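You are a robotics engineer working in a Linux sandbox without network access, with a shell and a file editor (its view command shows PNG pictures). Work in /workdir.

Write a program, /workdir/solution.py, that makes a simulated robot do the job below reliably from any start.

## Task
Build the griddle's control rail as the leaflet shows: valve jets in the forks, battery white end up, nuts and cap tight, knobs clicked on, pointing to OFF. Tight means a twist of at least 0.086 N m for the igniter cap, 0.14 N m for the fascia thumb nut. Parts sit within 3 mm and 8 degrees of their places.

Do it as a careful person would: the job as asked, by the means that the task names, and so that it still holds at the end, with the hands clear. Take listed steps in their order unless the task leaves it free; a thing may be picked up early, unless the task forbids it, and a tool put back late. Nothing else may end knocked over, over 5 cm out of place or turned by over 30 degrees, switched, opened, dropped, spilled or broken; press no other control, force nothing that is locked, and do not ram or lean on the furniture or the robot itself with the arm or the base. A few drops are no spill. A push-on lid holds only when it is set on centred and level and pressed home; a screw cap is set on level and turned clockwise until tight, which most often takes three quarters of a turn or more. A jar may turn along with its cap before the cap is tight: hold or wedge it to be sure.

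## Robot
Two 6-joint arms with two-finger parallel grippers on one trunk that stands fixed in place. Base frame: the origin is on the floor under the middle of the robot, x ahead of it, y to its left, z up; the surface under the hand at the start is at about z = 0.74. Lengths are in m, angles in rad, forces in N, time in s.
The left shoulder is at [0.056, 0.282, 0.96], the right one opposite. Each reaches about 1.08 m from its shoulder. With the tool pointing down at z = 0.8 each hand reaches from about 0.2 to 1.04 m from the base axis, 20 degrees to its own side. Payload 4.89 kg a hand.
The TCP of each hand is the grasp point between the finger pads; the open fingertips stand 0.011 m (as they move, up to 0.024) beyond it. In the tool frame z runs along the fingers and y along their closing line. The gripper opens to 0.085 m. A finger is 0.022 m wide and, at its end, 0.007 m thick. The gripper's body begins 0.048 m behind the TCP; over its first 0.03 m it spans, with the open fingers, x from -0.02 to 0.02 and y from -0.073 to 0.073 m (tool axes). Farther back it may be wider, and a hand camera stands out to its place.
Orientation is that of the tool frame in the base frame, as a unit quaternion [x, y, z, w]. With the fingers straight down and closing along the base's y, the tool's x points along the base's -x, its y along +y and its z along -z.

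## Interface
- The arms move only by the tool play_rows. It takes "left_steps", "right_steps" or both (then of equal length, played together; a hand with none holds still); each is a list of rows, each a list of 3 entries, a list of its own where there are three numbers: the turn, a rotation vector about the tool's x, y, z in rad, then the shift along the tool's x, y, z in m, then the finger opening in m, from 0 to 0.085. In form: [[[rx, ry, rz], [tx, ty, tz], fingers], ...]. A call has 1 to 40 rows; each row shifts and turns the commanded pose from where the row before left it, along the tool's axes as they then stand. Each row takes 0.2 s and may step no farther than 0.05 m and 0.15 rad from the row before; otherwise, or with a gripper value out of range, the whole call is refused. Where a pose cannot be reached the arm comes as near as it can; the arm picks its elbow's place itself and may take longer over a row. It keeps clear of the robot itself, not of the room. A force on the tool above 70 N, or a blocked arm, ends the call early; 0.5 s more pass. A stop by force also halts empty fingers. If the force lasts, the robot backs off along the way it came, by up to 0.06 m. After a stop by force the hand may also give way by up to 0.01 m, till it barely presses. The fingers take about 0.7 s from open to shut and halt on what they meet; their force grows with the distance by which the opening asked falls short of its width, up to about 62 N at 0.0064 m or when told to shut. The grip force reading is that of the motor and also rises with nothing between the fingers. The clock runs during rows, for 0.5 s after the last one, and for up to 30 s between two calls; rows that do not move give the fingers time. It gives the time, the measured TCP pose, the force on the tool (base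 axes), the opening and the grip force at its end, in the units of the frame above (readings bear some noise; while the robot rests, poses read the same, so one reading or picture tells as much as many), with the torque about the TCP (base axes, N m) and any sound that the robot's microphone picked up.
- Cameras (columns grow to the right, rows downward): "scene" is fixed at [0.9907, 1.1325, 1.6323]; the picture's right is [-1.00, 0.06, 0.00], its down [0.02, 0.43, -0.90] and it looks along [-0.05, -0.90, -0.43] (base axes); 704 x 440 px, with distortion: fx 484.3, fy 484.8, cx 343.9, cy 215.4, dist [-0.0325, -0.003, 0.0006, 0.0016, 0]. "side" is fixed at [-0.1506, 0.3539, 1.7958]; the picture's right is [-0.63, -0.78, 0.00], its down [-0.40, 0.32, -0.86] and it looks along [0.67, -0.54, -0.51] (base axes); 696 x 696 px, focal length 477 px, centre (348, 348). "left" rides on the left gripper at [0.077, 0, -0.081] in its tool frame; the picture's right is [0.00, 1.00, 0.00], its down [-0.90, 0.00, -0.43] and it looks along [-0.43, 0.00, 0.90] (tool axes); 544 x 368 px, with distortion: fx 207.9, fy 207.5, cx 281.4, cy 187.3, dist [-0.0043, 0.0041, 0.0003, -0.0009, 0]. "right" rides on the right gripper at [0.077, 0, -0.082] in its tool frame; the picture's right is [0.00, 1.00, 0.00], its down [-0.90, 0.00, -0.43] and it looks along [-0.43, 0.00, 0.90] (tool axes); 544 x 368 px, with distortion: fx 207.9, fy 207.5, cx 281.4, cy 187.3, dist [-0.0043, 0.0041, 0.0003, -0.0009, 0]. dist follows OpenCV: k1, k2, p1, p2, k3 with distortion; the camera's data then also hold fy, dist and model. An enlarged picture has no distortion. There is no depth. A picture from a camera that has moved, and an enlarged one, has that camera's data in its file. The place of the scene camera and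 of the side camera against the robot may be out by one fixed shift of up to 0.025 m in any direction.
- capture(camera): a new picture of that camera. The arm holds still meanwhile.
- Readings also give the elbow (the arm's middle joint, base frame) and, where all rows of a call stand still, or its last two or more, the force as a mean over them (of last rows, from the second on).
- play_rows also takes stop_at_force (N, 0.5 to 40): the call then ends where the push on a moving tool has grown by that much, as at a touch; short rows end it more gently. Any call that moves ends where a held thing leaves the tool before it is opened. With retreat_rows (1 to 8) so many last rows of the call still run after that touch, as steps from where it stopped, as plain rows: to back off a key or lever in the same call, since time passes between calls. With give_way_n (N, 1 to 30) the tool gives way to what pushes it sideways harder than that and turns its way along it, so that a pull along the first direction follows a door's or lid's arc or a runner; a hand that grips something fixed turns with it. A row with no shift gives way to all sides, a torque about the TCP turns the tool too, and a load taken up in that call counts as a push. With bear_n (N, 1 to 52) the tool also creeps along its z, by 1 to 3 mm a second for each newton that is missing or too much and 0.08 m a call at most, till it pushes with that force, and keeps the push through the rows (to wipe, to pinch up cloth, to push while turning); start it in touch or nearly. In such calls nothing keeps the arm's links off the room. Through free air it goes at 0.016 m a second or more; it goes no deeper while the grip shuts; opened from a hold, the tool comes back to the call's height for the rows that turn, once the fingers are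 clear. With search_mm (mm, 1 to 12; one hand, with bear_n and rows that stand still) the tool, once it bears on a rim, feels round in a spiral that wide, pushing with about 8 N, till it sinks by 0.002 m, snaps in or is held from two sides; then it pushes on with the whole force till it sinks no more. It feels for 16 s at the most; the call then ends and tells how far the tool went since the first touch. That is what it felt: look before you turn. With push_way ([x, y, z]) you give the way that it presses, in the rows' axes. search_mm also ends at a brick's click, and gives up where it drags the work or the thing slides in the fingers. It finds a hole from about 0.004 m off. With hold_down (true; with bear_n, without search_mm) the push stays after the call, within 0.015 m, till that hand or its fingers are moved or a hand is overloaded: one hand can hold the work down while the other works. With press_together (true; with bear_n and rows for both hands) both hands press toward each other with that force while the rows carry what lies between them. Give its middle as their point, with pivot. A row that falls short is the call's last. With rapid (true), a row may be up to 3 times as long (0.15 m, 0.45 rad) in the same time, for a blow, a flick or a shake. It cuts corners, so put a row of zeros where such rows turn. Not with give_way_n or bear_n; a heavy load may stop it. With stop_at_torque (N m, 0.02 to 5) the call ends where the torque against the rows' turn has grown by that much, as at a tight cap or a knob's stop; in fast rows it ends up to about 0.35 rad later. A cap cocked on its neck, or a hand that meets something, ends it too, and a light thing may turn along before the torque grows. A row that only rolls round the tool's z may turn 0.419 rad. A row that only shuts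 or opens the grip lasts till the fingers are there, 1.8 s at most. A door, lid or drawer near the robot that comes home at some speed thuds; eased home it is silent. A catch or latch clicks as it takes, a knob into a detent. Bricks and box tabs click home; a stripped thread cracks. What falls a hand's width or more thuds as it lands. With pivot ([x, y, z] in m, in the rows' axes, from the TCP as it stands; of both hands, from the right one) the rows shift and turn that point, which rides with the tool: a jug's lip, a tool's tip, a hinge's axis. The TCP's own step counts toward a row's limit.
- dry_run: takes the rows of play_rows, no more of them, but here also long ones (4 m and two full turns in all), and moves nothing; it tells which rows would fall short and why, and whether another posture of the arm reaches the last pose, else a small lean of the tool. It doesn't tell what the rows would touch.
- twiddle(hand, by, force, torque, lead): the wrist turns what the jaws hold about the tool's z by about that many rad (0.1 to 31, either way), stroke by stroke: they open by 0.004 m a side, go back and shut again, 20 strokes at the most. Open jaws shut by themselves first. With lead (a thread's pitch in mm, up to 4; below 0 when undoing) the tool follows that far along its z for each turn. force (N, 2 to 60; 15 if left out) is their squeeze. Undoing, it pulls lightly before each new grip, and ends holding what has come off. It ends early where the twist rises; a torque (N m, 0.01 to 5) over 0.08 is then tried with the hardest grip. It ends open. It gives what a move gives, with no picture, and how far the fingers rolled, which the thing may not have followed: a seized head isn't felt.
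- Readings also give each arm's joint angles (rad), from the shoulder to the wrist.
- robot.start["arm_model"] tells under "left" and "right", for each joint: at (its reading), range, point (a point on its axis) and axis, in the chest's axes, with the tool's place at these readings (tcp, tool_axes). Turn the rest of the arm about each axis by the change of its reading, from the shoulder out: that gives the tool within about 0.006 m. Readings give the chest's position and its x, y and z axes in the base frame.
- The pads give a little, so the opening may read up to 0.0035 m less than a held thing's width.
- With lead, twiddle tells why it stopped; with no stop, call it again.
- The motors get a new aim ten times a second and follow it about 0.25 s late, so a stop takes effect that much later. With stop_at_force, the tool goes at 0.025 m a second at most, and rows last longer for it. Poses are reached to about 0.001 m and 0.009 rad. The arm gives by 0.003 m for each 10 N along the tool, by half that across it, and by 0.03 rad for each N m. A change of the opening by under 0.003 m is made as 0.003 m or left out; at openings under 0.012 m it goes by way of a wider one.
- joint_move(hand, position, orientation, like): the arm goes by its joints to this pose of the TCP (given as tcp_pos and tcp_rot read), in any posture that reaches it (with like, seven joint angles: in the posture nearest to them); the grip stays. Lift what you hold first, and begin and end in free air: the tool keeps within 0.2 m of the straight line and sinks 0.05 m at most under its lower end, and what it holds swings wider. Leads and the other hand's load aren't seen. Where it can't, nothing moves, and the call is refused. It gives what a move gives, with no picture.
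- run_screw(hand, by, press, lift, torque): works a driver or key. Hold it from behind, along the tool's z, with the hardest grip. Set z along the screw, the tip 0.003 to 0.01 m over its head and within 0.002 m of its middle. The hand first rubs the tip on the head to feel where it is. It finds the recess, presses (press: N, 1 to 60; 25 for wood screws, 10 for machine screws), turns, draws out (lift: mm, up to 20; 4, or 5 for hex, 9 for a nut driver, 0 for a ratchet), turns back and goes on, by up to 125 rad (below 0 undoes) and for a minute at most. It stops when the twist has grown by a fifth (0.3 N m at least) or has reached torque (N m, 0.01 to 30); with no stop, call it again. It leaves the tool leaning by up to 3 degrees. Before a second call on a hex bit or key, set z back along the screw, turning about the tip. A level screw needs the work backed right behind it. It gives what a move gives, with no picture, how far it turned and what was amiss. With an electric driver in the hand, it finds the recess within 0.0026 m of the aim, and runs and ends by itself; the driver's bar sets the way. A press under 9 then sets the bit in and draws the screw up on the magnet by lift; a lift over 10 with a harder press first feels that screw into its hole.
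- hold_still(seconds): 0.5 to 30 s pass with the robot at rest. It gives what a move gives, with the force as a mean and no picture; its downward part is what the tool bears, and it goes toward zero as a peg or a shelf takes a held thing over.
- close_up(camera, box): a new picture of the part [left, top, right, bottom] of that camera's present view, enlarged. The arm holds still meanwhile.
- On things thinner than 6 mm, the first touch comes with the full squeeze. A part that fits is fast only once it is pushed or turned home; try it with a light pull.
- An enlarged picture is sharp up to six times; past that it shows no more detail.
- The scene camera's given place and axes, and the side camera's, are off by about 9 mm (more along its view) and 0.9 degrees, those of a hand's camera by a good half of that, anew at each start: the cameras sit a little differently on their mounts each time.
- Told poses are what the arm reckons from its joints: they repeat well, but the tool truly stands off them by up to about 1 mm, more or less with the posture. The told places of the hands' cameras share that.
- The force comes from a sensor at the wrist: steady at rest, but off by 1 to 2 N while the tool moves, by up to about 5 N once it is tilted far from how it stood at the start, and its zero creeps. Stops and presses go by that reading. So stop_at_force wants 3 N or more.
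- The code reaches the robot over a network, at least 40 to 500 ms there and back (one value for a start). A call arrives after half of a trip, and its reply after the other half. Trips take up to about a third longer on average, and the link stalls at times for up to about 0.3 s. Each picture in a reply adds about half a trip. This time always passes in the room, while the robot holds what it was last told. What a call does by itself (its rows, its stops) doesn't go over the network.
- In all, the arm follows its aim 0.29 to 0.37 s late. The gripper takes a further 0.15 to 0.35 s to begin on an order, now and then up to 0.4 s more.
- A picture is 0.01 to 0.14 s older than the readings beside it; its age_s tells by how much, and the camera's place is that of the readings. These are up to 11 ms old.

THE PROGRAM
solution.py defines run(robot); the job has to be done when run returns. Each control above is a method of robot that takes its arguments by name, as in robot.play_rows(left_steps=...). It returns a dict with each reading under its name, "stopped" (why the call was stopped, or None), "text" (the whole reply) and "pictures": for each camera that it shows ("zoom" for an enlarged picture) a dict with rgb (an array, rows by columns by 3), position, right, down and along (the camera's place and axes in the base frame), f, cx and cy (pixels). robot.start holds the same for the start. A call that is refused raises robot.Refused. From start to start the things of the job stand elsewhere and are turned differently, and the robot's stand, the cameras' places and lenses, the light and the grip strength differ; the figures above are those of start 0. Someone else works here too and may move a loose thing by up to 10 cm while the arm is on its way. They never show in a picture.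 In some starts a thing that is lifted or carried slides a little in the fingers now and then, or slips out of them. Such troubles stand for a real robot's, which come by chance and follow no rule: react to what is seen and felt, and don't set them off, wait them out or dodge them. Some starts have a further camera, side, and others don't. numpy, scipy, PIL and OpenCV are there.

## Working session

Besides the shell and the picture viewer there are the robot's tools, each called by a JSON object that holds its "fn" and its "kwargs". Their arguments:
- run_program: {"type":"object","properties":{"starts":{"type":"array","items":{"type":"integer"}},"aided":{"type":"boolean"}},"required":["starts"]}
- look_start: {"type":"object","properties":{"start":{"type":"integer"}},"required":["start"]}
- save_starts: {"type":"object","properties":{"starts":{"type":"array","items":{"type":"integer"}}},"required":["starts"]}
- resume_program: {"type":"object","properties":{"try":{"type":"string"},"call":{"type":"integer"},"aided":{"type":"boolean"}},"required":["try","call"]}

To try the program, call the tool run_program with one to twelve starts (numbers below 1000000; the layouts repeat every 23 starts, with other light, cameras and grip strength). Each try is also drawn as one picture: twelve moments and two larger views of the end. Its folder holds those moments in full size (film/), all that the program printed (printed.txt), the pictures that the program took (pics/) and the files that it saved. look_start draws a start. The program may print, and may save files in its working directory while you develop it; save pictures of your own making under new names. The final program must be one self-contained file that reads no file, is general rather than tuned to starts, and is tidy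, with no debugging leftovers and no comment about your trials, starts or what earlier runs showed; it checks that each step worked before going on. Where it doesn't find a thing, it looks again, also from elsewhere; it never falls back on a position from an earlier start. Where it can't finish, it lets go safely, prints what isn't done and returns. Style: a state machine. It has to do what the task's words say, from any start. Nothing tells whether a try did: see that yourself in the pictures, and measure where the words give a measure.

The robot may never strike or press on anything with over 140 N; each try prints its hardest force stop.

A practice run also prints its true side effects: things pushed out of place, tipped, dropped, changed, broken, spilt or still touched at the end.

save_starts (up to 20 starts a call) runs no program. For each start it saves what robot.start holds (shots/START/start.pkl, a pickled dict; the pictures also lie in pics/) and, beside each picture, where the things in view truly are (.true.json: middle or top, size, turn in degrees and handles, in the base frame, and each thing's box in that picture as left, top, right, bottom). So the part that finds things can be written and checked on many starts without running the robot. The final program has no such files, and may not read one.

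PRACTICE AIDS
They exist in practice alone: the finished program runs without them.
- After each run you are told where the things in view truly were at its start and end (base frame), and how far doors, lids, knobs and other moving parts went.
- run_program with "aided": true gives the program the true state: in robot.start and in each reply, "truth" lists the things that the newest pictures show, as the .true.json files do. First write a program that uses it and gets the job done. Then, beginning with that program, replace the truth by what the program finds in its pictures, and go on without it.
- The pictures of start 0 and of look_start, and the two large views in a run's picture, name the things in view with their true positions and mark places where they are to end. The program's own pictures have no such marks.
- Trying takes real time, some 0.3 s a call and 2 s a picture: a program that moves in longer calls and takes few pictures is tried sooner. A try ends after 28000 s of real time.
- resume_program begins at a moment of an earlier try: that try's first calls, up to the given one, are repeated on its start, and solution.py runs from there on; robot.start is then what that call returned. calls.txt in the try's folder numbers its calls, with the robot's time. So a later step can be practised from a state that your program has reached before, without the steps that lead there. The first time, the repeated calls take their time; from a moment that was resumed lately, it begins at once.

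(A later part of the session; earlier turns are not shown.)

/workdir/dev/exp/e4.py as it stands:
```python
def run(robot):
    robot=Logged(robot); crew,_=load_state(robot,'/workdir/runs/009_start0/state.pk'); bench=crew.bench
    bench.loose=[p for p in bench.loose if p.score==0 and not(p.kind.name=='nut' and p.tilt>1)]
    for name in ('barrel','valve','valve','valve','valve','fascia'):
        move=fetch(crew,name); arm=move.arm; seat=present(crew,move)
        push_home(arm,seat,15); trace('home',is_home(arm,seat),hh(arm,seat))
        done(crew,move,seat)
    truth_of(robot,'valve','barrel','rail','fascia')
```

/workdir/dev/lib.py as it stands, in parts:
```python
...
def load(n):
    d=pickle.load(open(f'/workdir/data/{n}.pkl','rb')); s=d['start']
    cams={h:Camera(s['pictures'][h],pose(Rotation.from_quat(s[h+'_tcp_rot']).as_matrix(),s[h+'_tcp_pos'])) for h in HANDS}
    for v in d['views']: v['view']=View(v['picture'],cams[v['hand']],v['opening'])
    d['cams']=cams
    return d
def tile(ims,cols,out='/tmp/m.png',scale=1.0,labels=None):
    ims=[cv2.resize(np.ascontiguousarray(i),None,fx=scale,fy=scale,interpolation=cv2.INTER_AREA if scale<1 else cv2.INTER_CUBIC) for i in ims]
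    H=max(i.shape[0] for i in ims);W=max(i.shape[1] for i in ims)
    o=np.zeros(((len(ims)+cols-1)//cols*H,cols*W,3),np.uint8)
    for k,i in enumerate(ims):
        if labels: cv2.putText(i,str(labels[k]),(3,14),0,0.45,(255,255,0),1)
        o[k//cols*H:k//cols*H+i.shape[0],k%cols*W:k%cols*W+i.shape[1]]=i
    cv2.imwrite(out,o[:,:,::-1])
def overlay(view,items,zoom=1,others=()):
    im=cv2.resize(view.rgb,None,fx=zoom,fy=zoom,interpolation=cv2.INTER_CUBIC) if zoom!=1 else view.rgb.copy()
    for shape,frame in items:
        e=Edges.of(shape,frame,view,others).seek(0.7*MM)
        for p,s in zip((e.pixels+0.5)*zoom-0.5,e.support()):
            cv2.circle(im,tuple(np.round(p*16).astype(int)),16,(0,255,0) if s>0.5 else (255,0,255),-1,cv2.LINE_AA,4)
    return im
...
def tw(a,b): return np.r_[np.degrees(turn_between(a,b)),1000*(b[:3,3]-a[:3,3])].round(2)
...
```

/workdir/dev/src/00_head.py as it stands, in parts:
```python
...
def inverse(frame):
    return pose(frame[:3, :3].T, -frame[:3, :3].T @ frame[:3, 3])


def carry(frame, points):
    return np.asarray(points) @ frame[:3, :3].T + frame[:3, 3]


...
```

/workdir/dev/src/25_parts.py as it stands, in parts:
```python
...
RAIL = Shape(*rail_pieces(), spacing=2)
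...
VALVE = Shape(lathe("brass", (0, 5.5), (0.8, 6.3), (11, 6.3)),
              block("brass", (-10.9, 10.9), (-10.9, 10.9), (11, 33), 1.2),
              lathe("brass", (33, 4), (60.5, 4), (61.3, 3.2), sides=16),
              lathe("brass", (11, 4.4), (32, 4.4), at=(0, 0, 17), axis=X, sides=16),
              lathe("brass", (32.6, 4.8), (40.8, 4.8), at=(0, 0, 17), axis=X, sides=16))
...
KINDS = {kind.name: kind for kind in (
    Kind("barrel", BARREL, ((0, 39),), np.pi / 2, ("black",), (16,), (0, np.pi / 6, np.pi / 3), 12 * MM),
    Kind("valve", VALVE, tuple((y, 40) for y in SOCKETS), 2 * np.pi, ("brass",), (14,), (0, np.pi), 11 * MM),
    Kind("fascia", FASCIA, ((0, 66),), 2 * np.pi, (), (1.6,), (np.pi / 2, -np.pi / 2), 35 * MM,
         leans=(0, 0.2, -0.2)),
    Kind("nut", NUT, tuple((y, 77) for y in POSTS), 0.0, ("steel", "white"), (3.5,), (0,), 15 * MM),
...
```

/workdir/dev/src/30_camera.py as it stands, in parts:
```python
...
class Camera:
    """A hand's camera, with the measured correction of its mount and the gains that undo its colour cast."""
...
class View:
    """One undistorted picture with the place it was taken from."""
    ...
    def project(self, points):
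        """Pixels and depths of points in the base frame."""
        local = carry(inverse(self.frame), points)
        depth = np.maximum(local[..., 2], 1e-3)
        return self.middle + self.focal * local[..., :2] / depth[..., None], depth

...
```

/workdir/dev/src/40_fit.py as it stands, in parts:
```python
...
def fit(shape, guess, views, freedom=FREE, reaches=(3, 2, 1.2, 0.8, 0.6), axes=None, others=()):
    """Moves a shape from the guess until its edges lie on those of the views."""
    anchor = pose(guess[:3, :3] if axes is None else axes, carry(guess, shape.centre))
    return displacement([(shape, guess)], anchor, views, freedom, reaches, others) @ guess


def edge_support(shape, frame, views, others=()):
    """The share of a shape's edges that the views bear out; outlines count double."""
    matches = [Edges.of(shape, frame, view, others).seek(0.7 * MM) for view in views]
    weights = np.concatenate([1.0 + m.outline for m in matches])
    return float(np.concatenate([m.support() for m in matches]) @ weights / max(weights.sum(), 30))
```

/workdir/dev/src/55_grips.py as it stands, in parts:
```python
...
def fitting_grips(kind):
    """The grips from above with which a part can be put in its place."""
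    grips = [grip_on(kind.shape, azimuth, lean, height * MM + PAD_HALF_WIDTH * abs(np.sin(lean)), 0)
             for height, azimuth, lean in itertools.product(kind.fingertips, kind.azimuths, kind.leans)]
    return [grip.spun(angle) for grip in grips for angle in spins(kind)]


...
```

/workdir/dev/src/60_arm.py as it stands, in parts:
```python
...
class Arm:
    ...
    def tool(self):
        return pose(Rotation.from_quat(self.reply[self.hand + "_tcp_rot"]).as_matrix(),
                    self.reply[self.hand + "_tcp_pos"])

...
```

```bash
cd /workdir/runs/012_start0; grep -v '^\[[0-9]*\]    [.*]' log.txt | grep -v "stop_at_force': 5" | cut -c1-230 | sed 's/stopped in row \([0-9]*\) ([a-z]* hand): the force on the tool changed.*/STOP \1/; s/.push_way.: \[[^]]*\]//'; ls *.jpg
```

```text
[1]    > hold_still r {'seconds': 0.5} [ 623.5 -257.1  867.5] F [0.4 0.  0.1] M [0.01 0.06 0.01] w 0.0851 
[113] MOVE barrel [698.  147.8 779.9] yaw 59.7 tilt 0.0 s 0.00 left True [ 0.794  -0.0659  0.7915]
[116] refound barrel [697.9 147.6 780. ] yaw 59.8 tilt 0.0 s 0.85 [-0.1167 -0.2202  0.0341]
[120] shut 0.0268 0.0269
[123] hold 0.84 True [-0.08 -0.04 -0.44 -0.14 -0.05 -0.18]
[123] hold 0.85 False [-0.13 -0.12 -0.33 -0.47 -0.03  0.13]
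[123] seat [-0.    0.   -0.   -0.15  0.67  1.16]
[123] seat [-0.    0.   -0.   -0.14  0.68  1.16]
[127]    > 9 l {'stop_at_force': 4} [793.7 -65.  833. ] F [ 0.3 -0.2  1.3] M [0.01 0.05 0.05] w 0.0269 STOP 9
[127] touch (0.79, array([-0.07,  0.11]), array([0.08, 0.04, 0.21]))
[128]    > 5 l {'bear_n': 15, } [793.8 -64.9 832.9] F [-3.8  2.  14.6] M [-0.02  0.1  -0.06] w 0.0269 
[128] bear (0.7, array([0.17, 0.09]), array([-0.09, -0.15,  0.21]))
[129]    > 5 l {'bear_n': 2, } [793.9 -65.  832.9] F [0.  0.1 3. ] M [0.   0.02 0.03] w 0.0269 
[129] home True (0.69, array([0.21, 0.08]), array([ 0.05, -0.07,  0.21]))
[132] after 0.88 [ 0.07  0.01 -0.21  0.16 -0.14  0.87]
[132] DONE barrel True
[132] SAVED state1.pk
[132] MOVE valve [838.  267.5 783.4] yaw -175.3 tilt 0.0 s 0.00 left True [0.794  0.0141 0.7925]
[134] refound valve [838.4 267.4 783.4] yaw -175.0 tilt 0.0 s 0.78 [ 0.3991 -0.0699 -0.0607]
[138] shut 0.0218 0.0221
[141] hold 0.75 False [-0.08 -0.04  0.03 -0.14  0.07 -0.4 ]
[141] hold 0.86 True [ 0.08  0.63  0.05 -1.59  0.1   1.42]
[141] seat [-0.   -0.   -0.    0.24  0.74  0.84]
[141] seat [-0.    0.   -0.    0.26  0.7   0.84]
[145]    > 9 l {'stop_at_force': 4} [796.8  14.8 838. ] F [ 0.8 -0.9 -0.4] M [0.08 0.07 0.04] w 0.0221 STOP 7
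[145] touch (5.08, array([ 0.88, -0.18]), array([-0.03, -0.05, -0.01]))
[146]    > 3 l {'bear_n': 15, , 'search_mm': 4} [797.2  15.1 831.9] F [-0.5  0.   1. ] M [0.03 0.01 0.05] w 0.0221 the left tool went since the first touch: [0.0005, 0.0003, 0.0001] | stopped in 
[146] search (-1.0, array([ 0.88, -0.05]), array([-0.26,  0.52,  0.33]))
[147]    > 5 l {'bear_n': 15, } [797.   15.  831.9] F [-3.6  1.3 15.1] M [ 0.12 -0.01  0.07] w 0.0221 
[147] bear (-1.02, array([ 1.  , -0.15]), array([-0.26,  0.06,  0.33]))
[148]    > 5 l {'bear_n': 2, } [797.2  15.  831.9] F [ 0.2 -0.1  0.6] M [0.01 0.05 0.05] w 0.0221 
[148] home True (-1.0, array([ 0.88, -0.15]), array([-0.26,  0.52,  0.33]))
[151] after 0.85 [-0.02  0.01  0.12 -0.32  0.08  0.47]
[151] DONE valve True
[151] SAVED state2.pk
[151] MOVE valve [657.3 285.6 783.4] yaw 173.7 tilt 0.0 s 0.00 left True [0.794  0.0791 0.7925]
[153] refound valve [657.5 285.4 783.5] yaw 173.5 tilt 0.0 s 0.84 [ 0.1533 -0.1433  0.0568]
[157] shut 0.0218 0.0221
[160] hold 0.8 False [-0.04 -0.04  0.04 -0.08  0.07  4.84]
[160] hold 0.85 True [-0.03 -1.4   0.02 -0.36  0.07  5.28]
[160] seat [-0.   -0.   -0.   -0.15  0.56  1.01]
[160] seat [-0.   -0.   -0.   -0.11  0.64  1.01]
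[164]    > 9 l {'stop_at_force': 4} [795.4  79.8 843.7] F [ 2.4  0.  -1.2] M [-0.06  0.03  0.06] w 0.0221 STOP 6
[164] touch (7.26, array([ 1.4 , -0.07]), array([-0.03,  0.02,  0.02]))
[165]    > 3 l {'bear_n': 15, , 'search_mm': 4} [797.8  80.2 835.8] F [0.8 0.8 1. ] M [-0.02  0.03  0.05] w 0.0221 the left tool went since the first touch: [0.0027, 0.0005, 0.0003] | stopped in 
[165] search (-0.62, array([ 2.59, -0.01]), array([-0.49,  1.62, -0.22]))
[166]    > 5 l {'bear_n': 15, } [797.7  80.1 835.7] F [-3.6  2.4 15.1] M [-0.03 -0.03  0.06] w 0.0221 
[166] bear (-0.72, array([ 2.75, -0.11]), array([-0.49,  1.28, -0.1 ]))
[167]    > 5 l {'bear_n': 2, } [797.9  80.1 835.8] F [0.  0.8 2.3] M [-0.08 -0.01  0.05] w 0.0221 
[167] home True (-0.62, array([ 2.78, -0.11]), array([-0.49,  1.51, -0.22]))
[170] after 0.86 [-0.16  0.01 -0.53  1.12  0.08 -0.11]
[170] DONE valve True
[170] SAVED state3.pk
[170] MOVE valve [933.1 296.9 783.5] yaw 48.2 tilt 0.0 s 0.00 left False [ 0.704  -0.0533  0.7525]
[172] refound valve [933.5 297.1 783.5] yaw 48.0 tilt 0.0 s 0.78 [ 0.3954  0.2928 -0.0515]
[176] shut 0.0218 0.0221
[179] hold 0.81 False [ 0.05  0.04  0.03 -0.07  0.04  0.74]
[179] hold 0.9 True [ 0.07  1.6   0.05 -1.29  0.06  2.77]
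[181]    > 5 l {'stop_at_force': 4} [702.5 -53.4 796.7] F [ 0.4  0.1 -0.2] M [-0.03  0.08  0.05] w 0.0221 
[182]    > 8 l {'stop_at_force': 3} [702.6 -53.7 791.5] F [0.5 0.9 1.1] M [-0.17  0.07  0.04] w 0.0221 STOP 8
[184] MOVE valve [750.4 213.4 783.6] yaw 147.5 tilt 0.0 s 0.00 left False [0.6791 0.0842 0.7525]
[186] refound valve [750.5 214.  783.4] yaw 148.4 tilt 0.0 s 0.79 [ 0.0992  0.5658 -0.116 ]
[190] shut 0.0218 0.0221
[193] hold 0.77 False [ 0.03  0.08  0.04 -0.02  0.01  1.56]
[193] hold 0.85 True [ 0.    1.73  0.04 -0.25  0.02  2.47]
[195]    > 5 l {'stop_at_force': 4} [678.8  84.3 796.9] F [ 0.5 -0.1  0.6] M [0.   0.08 0.06] w 0.0221 
[196]    > 9 l {'stop_at_force': 3} [678.9  84.1 791.1] F [ 0.1 -0.4  0.1] M [ 0.01 -0.02  0.07] w 0.0221 STOP 9
[198] MOVE valve [719.1 -53.6 783.1] yaw 0.0 tilt 0.0 s 0.00 right True [ 0.7939 -0.2109  0.7925]
[201] refound valve [718.1 -54.8 783.1] yaw 0.1 tilt 0.0 s 0.34 [-1.0591 -1.14   -0.0323]
[201] SETBACK the valve is not where it was
[213] still there fascia [924.  -66.4 757.2] yaw -0.1 tilt 0.2 s 0.00 0.7616
[213] still there knob [ 742.6 -506.1  753.5] yaw 178.2 tilt 0.0 s 0.00 0.8249
[213] still there knob [ 668.6 -472.5  765.4] yaw -149.3 tilt 0.0 s 0.00 0.8268
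[213] still there cap [ 606.8 -165.1  754.2] yaw 0.9 tilt 0.0 s 0.00 0.8711
[213] still there knob [ 771.2 -455.2  765.2] yaw -1.1 tilt 0.0 s 0.00 0.8021
[213] still there knob [ 892.6 -358.1  765.6] yaw -70.8 tilt 0.0 s 0.00 0.8305
[213] still there battery [635.3  16.8 766. ] yaw -8.2 tilt 0.0 s 0.00 0.7803
[213] still there nut [ 629.6 -221.6  747.1] yaw -2.3 tilt 0.0 s 0.00 0.6753
[213] still there valve [694.4  84.1 783.1] yaw 0.0 tilt 0.0 s 0.00 0.2097
[217] inspect [ 0.6722 -0.2546  0.7645] ['nut'] nut [ 668.8 -248.3  759. ] yaw 0.1 tilt 0.0 s 0.72
[221] inspect [ 0.7212 -0.0502  0.7645] ['valve'] valve [728.7 -54.6 777. ] yaw -0.7 tilt 19.8 s 0.76
[226] inspect [0.6954 0.0863 0.7645] ['valve'] valve [703.8  84.4 778.5] yaw 0.0 tilt 19.6 s 0.78
[226] HAVE fascia [924.  -66.4 757.2] yaw -0.1 tilt 0.2 s 0.00
[226] HAVE knob [ 742.6 -506.1  753.5] yaw 178.2 tilt 0.0 s 0.00
[226] HAVE knob [ 668.6 -472.5  765.4] yaw -149.3 tilt 0.0 s 0.00
[226] HAVE cap [ 606.8 -165.1  754.2] yaw 0.9 tilt 0.0 s 0.00
[226] HAVE knob [ 771.2 -455.2  765.2] yaw -1.1 tilt 0.0 s 0.00
[226] HAVE knob [ 892.6 -358.1  765.6] yaw -70.8 tilt 0.0 s 0.00
[226] HAVE battery [635.3  16.8 766. ] yaw -8.2 tilt 0.0 s 0.00
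[226] HAVE nut [ 629.6 -221.6  747.1] yaw -2.3 tilt 0.0 s 0.00
[226] HAVE nut [ 668.8 -248.3  759. ] yaw 0.1 tilt 0.0 s 0.72
[226] HAVE valve [728.7 -54.6 777. ] yaw -0.7 tilt 19.8 s 0.76
[226] HAVE valve [703.8  84.4 778.5] yaw 0.0 tilt 19.6 s 0.78
[226] MOVE valve [703.8  84.4 778.5] yaw 0.0 tilt 19.6 s 0.78 right True [ 0.7939 -0.2109  0.7925]
[229] refound valve [704.6  83.4 778.3] yaw -0.4 tilt 19.6 s 0.73 [ 0.7207 -1.0005 -0.1755]
[233] shut 0.0218 0.0221
[236] hold 0.7 False [-0.2  -0.01  0.01 -0.07 -0.18  0.52]
[236] hold 0.89 True [ 0.21  1.25 -0.26 -2.21 -0.32  3.1 ]
[236] seat [ 0.   -0.   -0.    0.22 -0.22 -0.56]
[236] seat [ 0.   -0.   -0.    0.22 -0.22 -0.56]
[240]    > 9 r {'stop_at_force': 4} [ 792.8 -211.1  839.2] F [ 2.  -0.3 -1.3] M [-0.01  0.15  0.  ] w 0.0221 STOP 6
[240] touch (6.53, array([ 1.23, -0.47]), array([-0.09, -0.12, -0.16]))
[241]    > 3 r {'bear_n': 15, , 'search_mm': 4} [ 792.  -212.1  831.4] F [-4.6  4.6  7.2] M [ 0.04  0.31 -0.01] w 0.0221 the right tool went since the first touch: [-0.0006, -0.0011, -0.0001]
[241] search (-1.31, array([-0.3 , -0.96]), array([0.59, 0.91, 0.53]))
[242]    > 5 r {'bear_n': 15, } [ 792.  -212.   831.3] F [-6.7  4.3 14.6] M [-0.09  0.38  0.01] w 0.0221 
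[242] bear (-1.41, array([-0.3 , -1.02]), array([0.36, 0.91, 0.53]))
[243]    > 5 r {'bear_n': 2, } [ 792.1 -212.2  831.4] F [-3.   4.8  1.2] M [0.08 0.33 0.01] w 0.0221 
[243] home True (-1.31, array([-0.28, -0.98]), array([0.7 , 1.02, 0.65]))
[246] after 0.82 [ 0.02  0.1  -0.16 -0.85 -0.73 -0.46]
[246] DONE valve True
[246] SAVED state4.pk
[246] MOVE valve [728.7 -54.6 777. ] yaw -0.7 tilt 19.8 s 0.76 right True [ 0.7939 -0.1459  0.7925]
[248] refound valve [729.3 -54.5 776.8] yaw -0.7 tilt 19.9 s 0.79 [ 0.5849  0.0306 -0.1594]
[252] shut 0.0218 0.0221
[255] hold 0.79 False [ 0.26 -0.01 -0.17 -0.08 -0.1  -0.07]
[255] hold 0.87 True [ 0.36  1.34 -0.18 -1.52 -0.16  2.15]
[255] seat [ 0.   -0.   -0.   -1.32 -0.96 -0.12]
[255] seat [ 0.   -0.   -0.   -1.32 -0.92 -0.12]
[259]    > 9 r {'stop_at_force': 4} [ 791.5 -146.7  840.4] F [1.9 0.5 0.6] M [-0.07  0.17  0.  ] w 0.0221 STOP 6
[259] touch (8.24, array([ 0.51, -0.01]), array([ 0.1 ,  0.19, -0.01]))
[260]    > 3 r {'bear_n': 15, , 'search_mm': 4} [ 793.1 -147.6  829.9] F [-5.1  2.8  9.1] M [-0.03  0.37 -0.05] w 0.0221 the right tool went since the first touch: [0.0002, -0.0006, -0.0002]
[260] search (-2.28, array([ 1.4 , -0.59]), array([0.56, 1.22, 0.22]))
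[261]    > 5 r {'bear_n': 15, } [ 793.2 -147.5  829.8] F [-6.9  2.2 13.2] M [-0.14  0.39 -0.02] w 0.0221 
[261] bear (-2.38, array([ 1.5 , -0.57]), array([0.44, 1.22, 0.34]))
[262]    > 5 r {'bear_n': 2, } [ 793.3 -147.6  829.9] F [-3.8  3.1 -0.1] M [ 0.06  0.24 -0.01] w 0.0221 
[262] home True (-2.28, array([ 1.52, -0.43]), array([0.79, 1.34, 0.34]))
[265] after 0.79 [ 0.12 -0.08 -0.04 -0.08 -0.06  0.09]
[265] DONE valve True
[265] SAVED state5.pk
[265] HAUL [ 0.921  -0.0659  0.7525]
[270] refound fascia [923.9 -66.7 757.4] yaw -0.1 tilt 0.2 s 0.72 [-0.0751 -0.3128  0.2192]
[272]    > 8 l {'stop_at_force': 6} [924.3 163.3 781. ] F [0.  0.3 0.9] M [-0.05  0.01  0.08] w 0.0 
[275]    > 8 r {'stop_at_force': 6} [ 924.  -297.   780.5] F [1.2 0.  0.4] M [-0.01  0.18  0.02] w 0.0 
[278]    > 14 l {'bear_n': 14, 'press_together': True} [921.5 161.3 780. ] F [-0.7 14.8  2.4] M [ 0.15  0.09 -0.01] w 0.0 
[280] MOVE fascia [921.  -65.9 757.9] yaw -0.0 tilt 0.0 s 0.00 right True [ 0.794  -0.0659  0.8185]
[283] refound fascia [921.5 -67.  757.3] yaw -0.2 tilt 0.0 s 0.83 [ 0.5728 -1.123  -0.5582]
[287] shut 0.058 0.058
[290] hold 0.89 True [-0.19  0.04 -0.11  0.76 -0.36 -0.05]
[290] hold 0.9 False [-0.21  0.06 -0.11  0.95 -0.35 -0.21]
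[290] seat [ 0.    0.   -0.22 -0.75 -1.15  0.16]
[290] seat [ 0.    0.   -0.22 -0.75 -1.15  0.16]
[294]    > 21 r {'stop_at_force': 4} [793.4 -70.4 849.8] F [ 1.3  0.4 -1. ] M [0.19 0.17 0.06] w 0.058 STOP 18
[294] touch (8.41, array([ 0.64, -0.2 ]), array([ 0.27, -0.05,  0.05]))
[295]    > 3 r {'bear_n': 15, , 'search_mm': 4} [794.4 -69.2 841.3] F [ 0.8 -0.5  0.8] M [0.06 0.24 0.06] w 0.058 the right tool went since the first touch: [0.0008, 0.001, -0.0082] | stopped 
[295] search (-0.21, array([ 1.61, -0.08]), array([-2.42,  0.1 , -0.59]))
[296]    > 5 r {'bear_n': 15, } [794.4 -69.2 841.3] F [-1.3 -1.1 13.2] M [-0.04  0.42  0.06] w 0.058 
[296] bear (-0.21, array([ 1.61, -0.08]), array([-2.42,  0.1 , -0.59]))
[297]    > 5 r {'bear_n': 2, } [794.3 -69.2 841.3] F [ 1.4  0.1 -0.4] M [-0.04  0.24  0.02] w 0.058 
[297] home True (-0.21, array([ 1.51, -0.08]), array([-2.42,  0.1 , -0.59]))
[300] after 0.84 [ 0.13 -0.05 -0.67  0.23  1.01  0.26]
[300] DONE fascia True
[300] SAVED state6.pk
[300] truth [('gas valve', [0.808, -0.146, 0.823], -90.0, 0, [0.792, 0.854]), ('gas valve', [0.808, -0.211, 0.823], -90.0, 0, [0.792, 0.854]), ('gas valve', [0.81, 0.079, 0.823], -91.0, 0, [0.792, 0.854]), ('gas valve', [0.81, 0.0
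after_132.jpg
after_151.jpg
after_170.jpg
after_246.jpg
after_265.jpg
after_300.jpg
present_123.jpg
present_141.jpg
present_160.jpg
present_236.jpg
present_255.jpg
present_290.jpg
refound_116.jpg
refound_134.jpg
refound_153.jpg
refound_172.jpg
refound_186.jpg
refound_201.jpg
refound_229.jpg
refound_248.jpg
refound_270.jpg
refound_283.jpg
```

```bash
cd /workdir/dev
cat >> lib.py <<'E'
import json as _json
def snap(*a): pass
def run_views(run,state):
    """views of a run's zoom pictures (in order), with the calibration of a saved state"""
    s=pickle.load(open(state,'rb')); cams=[]
    for c in s['cams']:
        cam=Camera.__new__(Camera); cam.mount,cam.correction,cam.gains,cam.focal,cam.middle,cam.size=c; cams.append(cam)
    return s,cams,sorted(_g.glob(f'/workdir/runs/{run}/pics/*_zoom.png'))
def view_of(path,cam,opening):
    j=_json.load(open(path[:-4]+'.json')); j['rgb']=cv2.imread(path)[...,::-1]; return View(j,cam,opening)
E
cd ../runs/012_start0; cat $(ls pics/*_zoom.json | head -1); echo; grep '\* close_up' log.txt | awk '{print $1,$4}' | paste - <(ls pics/*_zoom.png) | tr '\n' ';'
```

```text
{"position": [0.602, -0.3317, 0.9488], "right": [-0.9625, 0.271, 0.0015], "down": [0.2452, 0.8686, 0.4306], "along": [0.1154, 0.4149, -0.9025], "f": 672.6, "cx": 259.9, "cy": 92.4, "age_s": 0.05}
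[116] left	pics/140_zoom.png;[123] left	pics/144_zoom.png;[132] left	pics/152_zoom.png;[134] left	pics/162_zoom.png;[141] left	pics/165_zoom.png;[151] left	pics/173_zoom.png;[153] left	pics/184_zoom.png;[160] left	pics/186_zoom.png;[170] left	pics/194_zoom.png;[172] left	pics/205_zoom.png;[179] left	pics/208_zoom.png;[186] left	pics/215_zoom.png;[193] left	pics/223_zoom.png;[201] right	pics/231_zoom.png;[204] left	pics/239_zoom.png;[206] left	pics/243_zoom.png;[209] right	pics/245_zoom.png;[211] right	pics/248_zoom.png;[213] right	pics/250_zoom.png;[215] right	pics/252_zoom.png;[217] right	pics/255_zoom.png;[219] right	pics/257_zoom.png;[221] right	pics/259_zoom.png;[224] left	pics/261_zoom.png;[226] left	pics/264_zoom.png;[229] right	pics/267_zoom.png;[236] right	pics/270_zoom.png;[246] right	pics/278_zoom.png;[248] right	pics/289_zoom.png;[255] right	pics/291_zoom.png;[265] right	pics/298_zoom.png;[268] left	pics/309_zoom.png;[270] right	pics/313_zoom.png;[283] right	pics/315_zoom.png;[290] right	pics/329_zoom.png;[300] right	pics/336_zoom.png;	pics/347_zoom.png;
```

```bash
cd /workdir/dev; cat > _o.py <<'E'
exec(open('lib.py').read())
s,cams,_=run_views('012_start0','/workdir/runs/009_start0/state.pk')
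P='/workdir/runs/012_start0/pics/%d_zoom.png'
ims=[]
for n,c in((173,0),(231,0),(298,1)):
    v=view_of(P%n,cams[c],0.0221); best=None
    for g in fitting_grips(KINDS['valve']):
        f0=v.tool@inverse(g.tool); f=fit(VALVE,f0,[v],np.array([0.01,0.002,0.01,0.0001,0.0004,0.003]),axes=v.tool[:3,:3]); sc=edge_support(VALVE,f,[v])
        if best is None or sc>best[0]: best=sc,f,f0
    print(n,best[0],tw(best[2],best[1]))
    im=overlay(v,[(VALVE,best[1])],zoom=3); px,_=v.project(carry(best[1],VALVE.corners)); c=(px.min(0)+px.max(0))/2*3
    ims.append(cv2.getRectSubPix(im,(420,900),tuple(map(float,c))))
tile(ims,3)
E
python3 _o.py
```

```text
173 0.7299416670080221 [-0.08  0.   -0.04 -0.02 -0.09  0.36]
231 0.7504885484027572 [-0.03  0.   -0.01 -0.01  0.   -1.33]
298 0.7869722968050087 [-0.25 -0.    0.17  0.01 -0.26  0.14]
```

View /tmp/m.png

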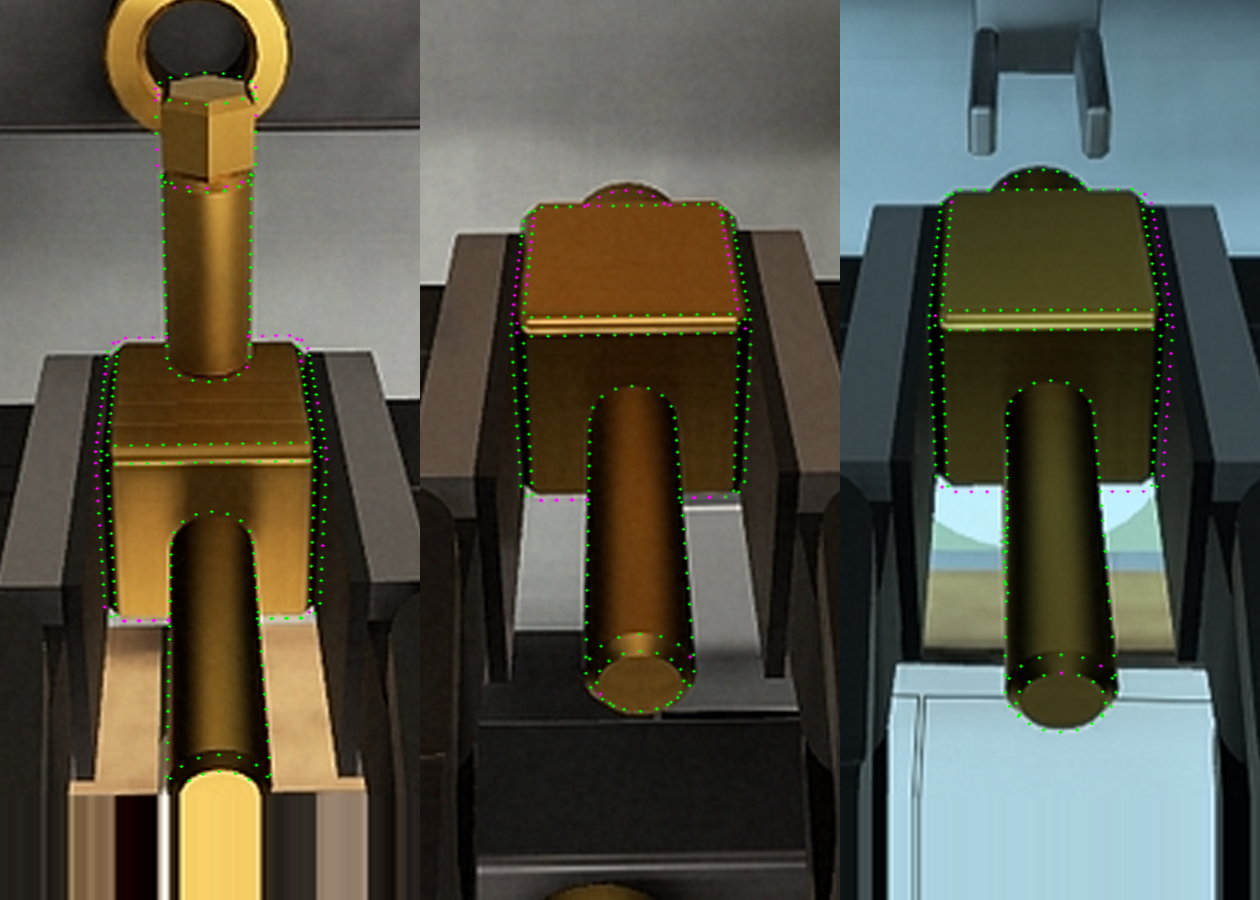

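```bash
cd /workdir/runs/012_start0; python3 - <<'E'
import cv2,numpy as np
ims=[cv2.resize(cv2.imread(f),None,fx=1.5,fy=1.5,interpolation=cv2.INTER_CUBIC) for f in ['present_290.jpg','after_300.jpg']]
H=max(i.shape[0] for i in ims)
cv2.imwrite('/tmp/m.png',np.hstack([np.pad(i,((0,H-i.shape[0]),(0,0),(0,0))) for i in ims]))
E
```

```text
(no output)
```

View /tmp/m.png

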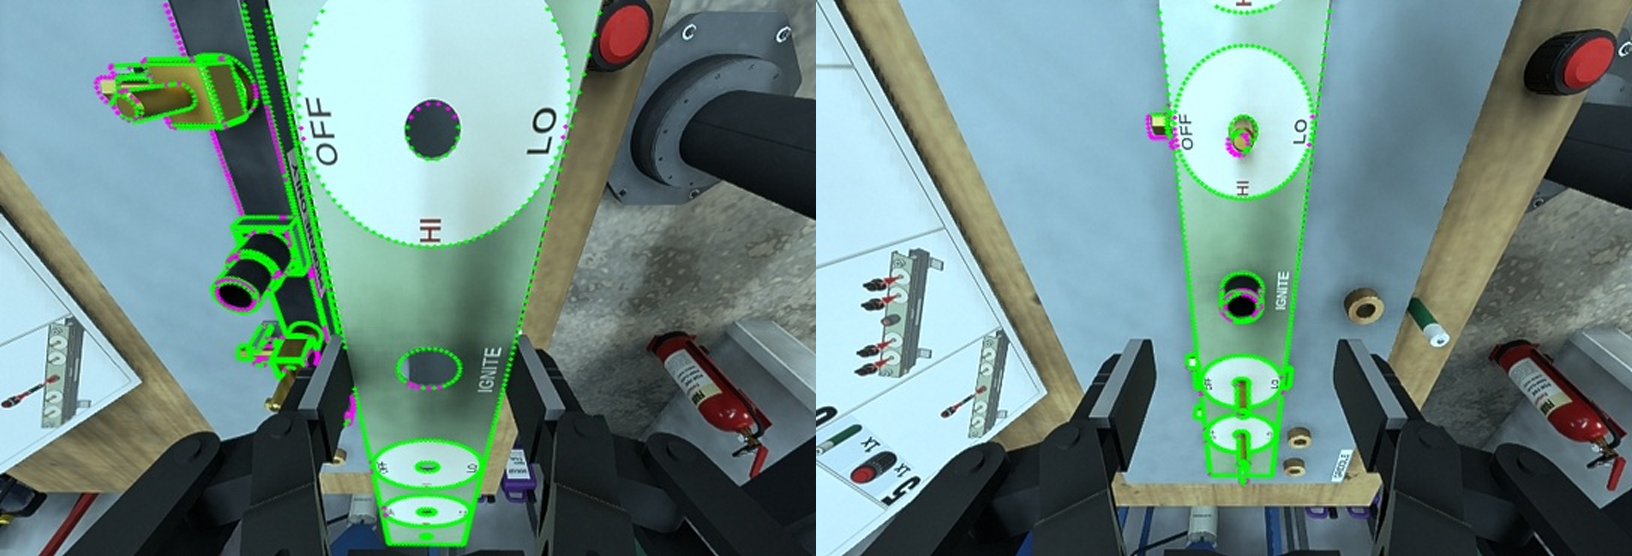

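```bash
cd /workdir; ls; ls dev dev/src dev/exp; wc -l dev/src/*; cat dev/build.sh
```

```text
__pycache__
data
dev
pics
runs
shots
solution.py
start0
dev:
_a.py
_b.py
_c.py
_d.py
_e.py
_f.py
_g.py
_h.py
_i.py
_j.py
_k.py
_l.py
_m.py
_n.py
_o.py
base0.py
build.sh
dimfit.py
exp
lib.py
models0.py
mont.py
src

dev/exp:
collect.py
devlog.py
e1.py
e2.py
e3.py
e4.py

dev/src:
00_head.py
10_kin.py
15_materials.py
20_shapes.py
25_parts.py
30_camera.py
40_fit.py
45_rail.py
48_bench.py
50_search.py
55_grips.py
60_arm.py
65_crew.py
70_plan.py
75_handle.py
77_haul.py
80_assemble.py
    93 dev/src/00_head.py
   104 dev/src/10_kin.py
    37 dev/src/15_materials.py
   173 dev/src/20_shapes.py
   148 dev/src/25_parts.py
   101 dev/src/30_camera.py
   122 dev/src/40_fit.py
    96 dev/src/45_rail.py
    65 dev/src/48_bench.py
   261 dev/src/50_search.py
   138 dev/src/55_grips.py
   145 dev/src/60_arm.py
   155 dev/src/65_crew.py
   173 dev/src/70_plan.py
   101 dev/src/75_handle.py
   113 dev/src/77_haul.py
    82 dev/src/80_assemble.py
  2107 total
#!/bin/bash
# build.sh [extra.py ...] : concatenates the sources into solution.py. With extras: dev build (devlog + extras); without: lines marked #dev are stripped
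cd /workdir
if [ $# -gt 0 ]; then cat dev/src/*.py dev/exp/devlog.py "$@" > solution.py; else cat dev/src/*.py | grep -v '#dev$' > solution.py; fi
python3 -m py_compile solution.py && wc -l solution.py
```

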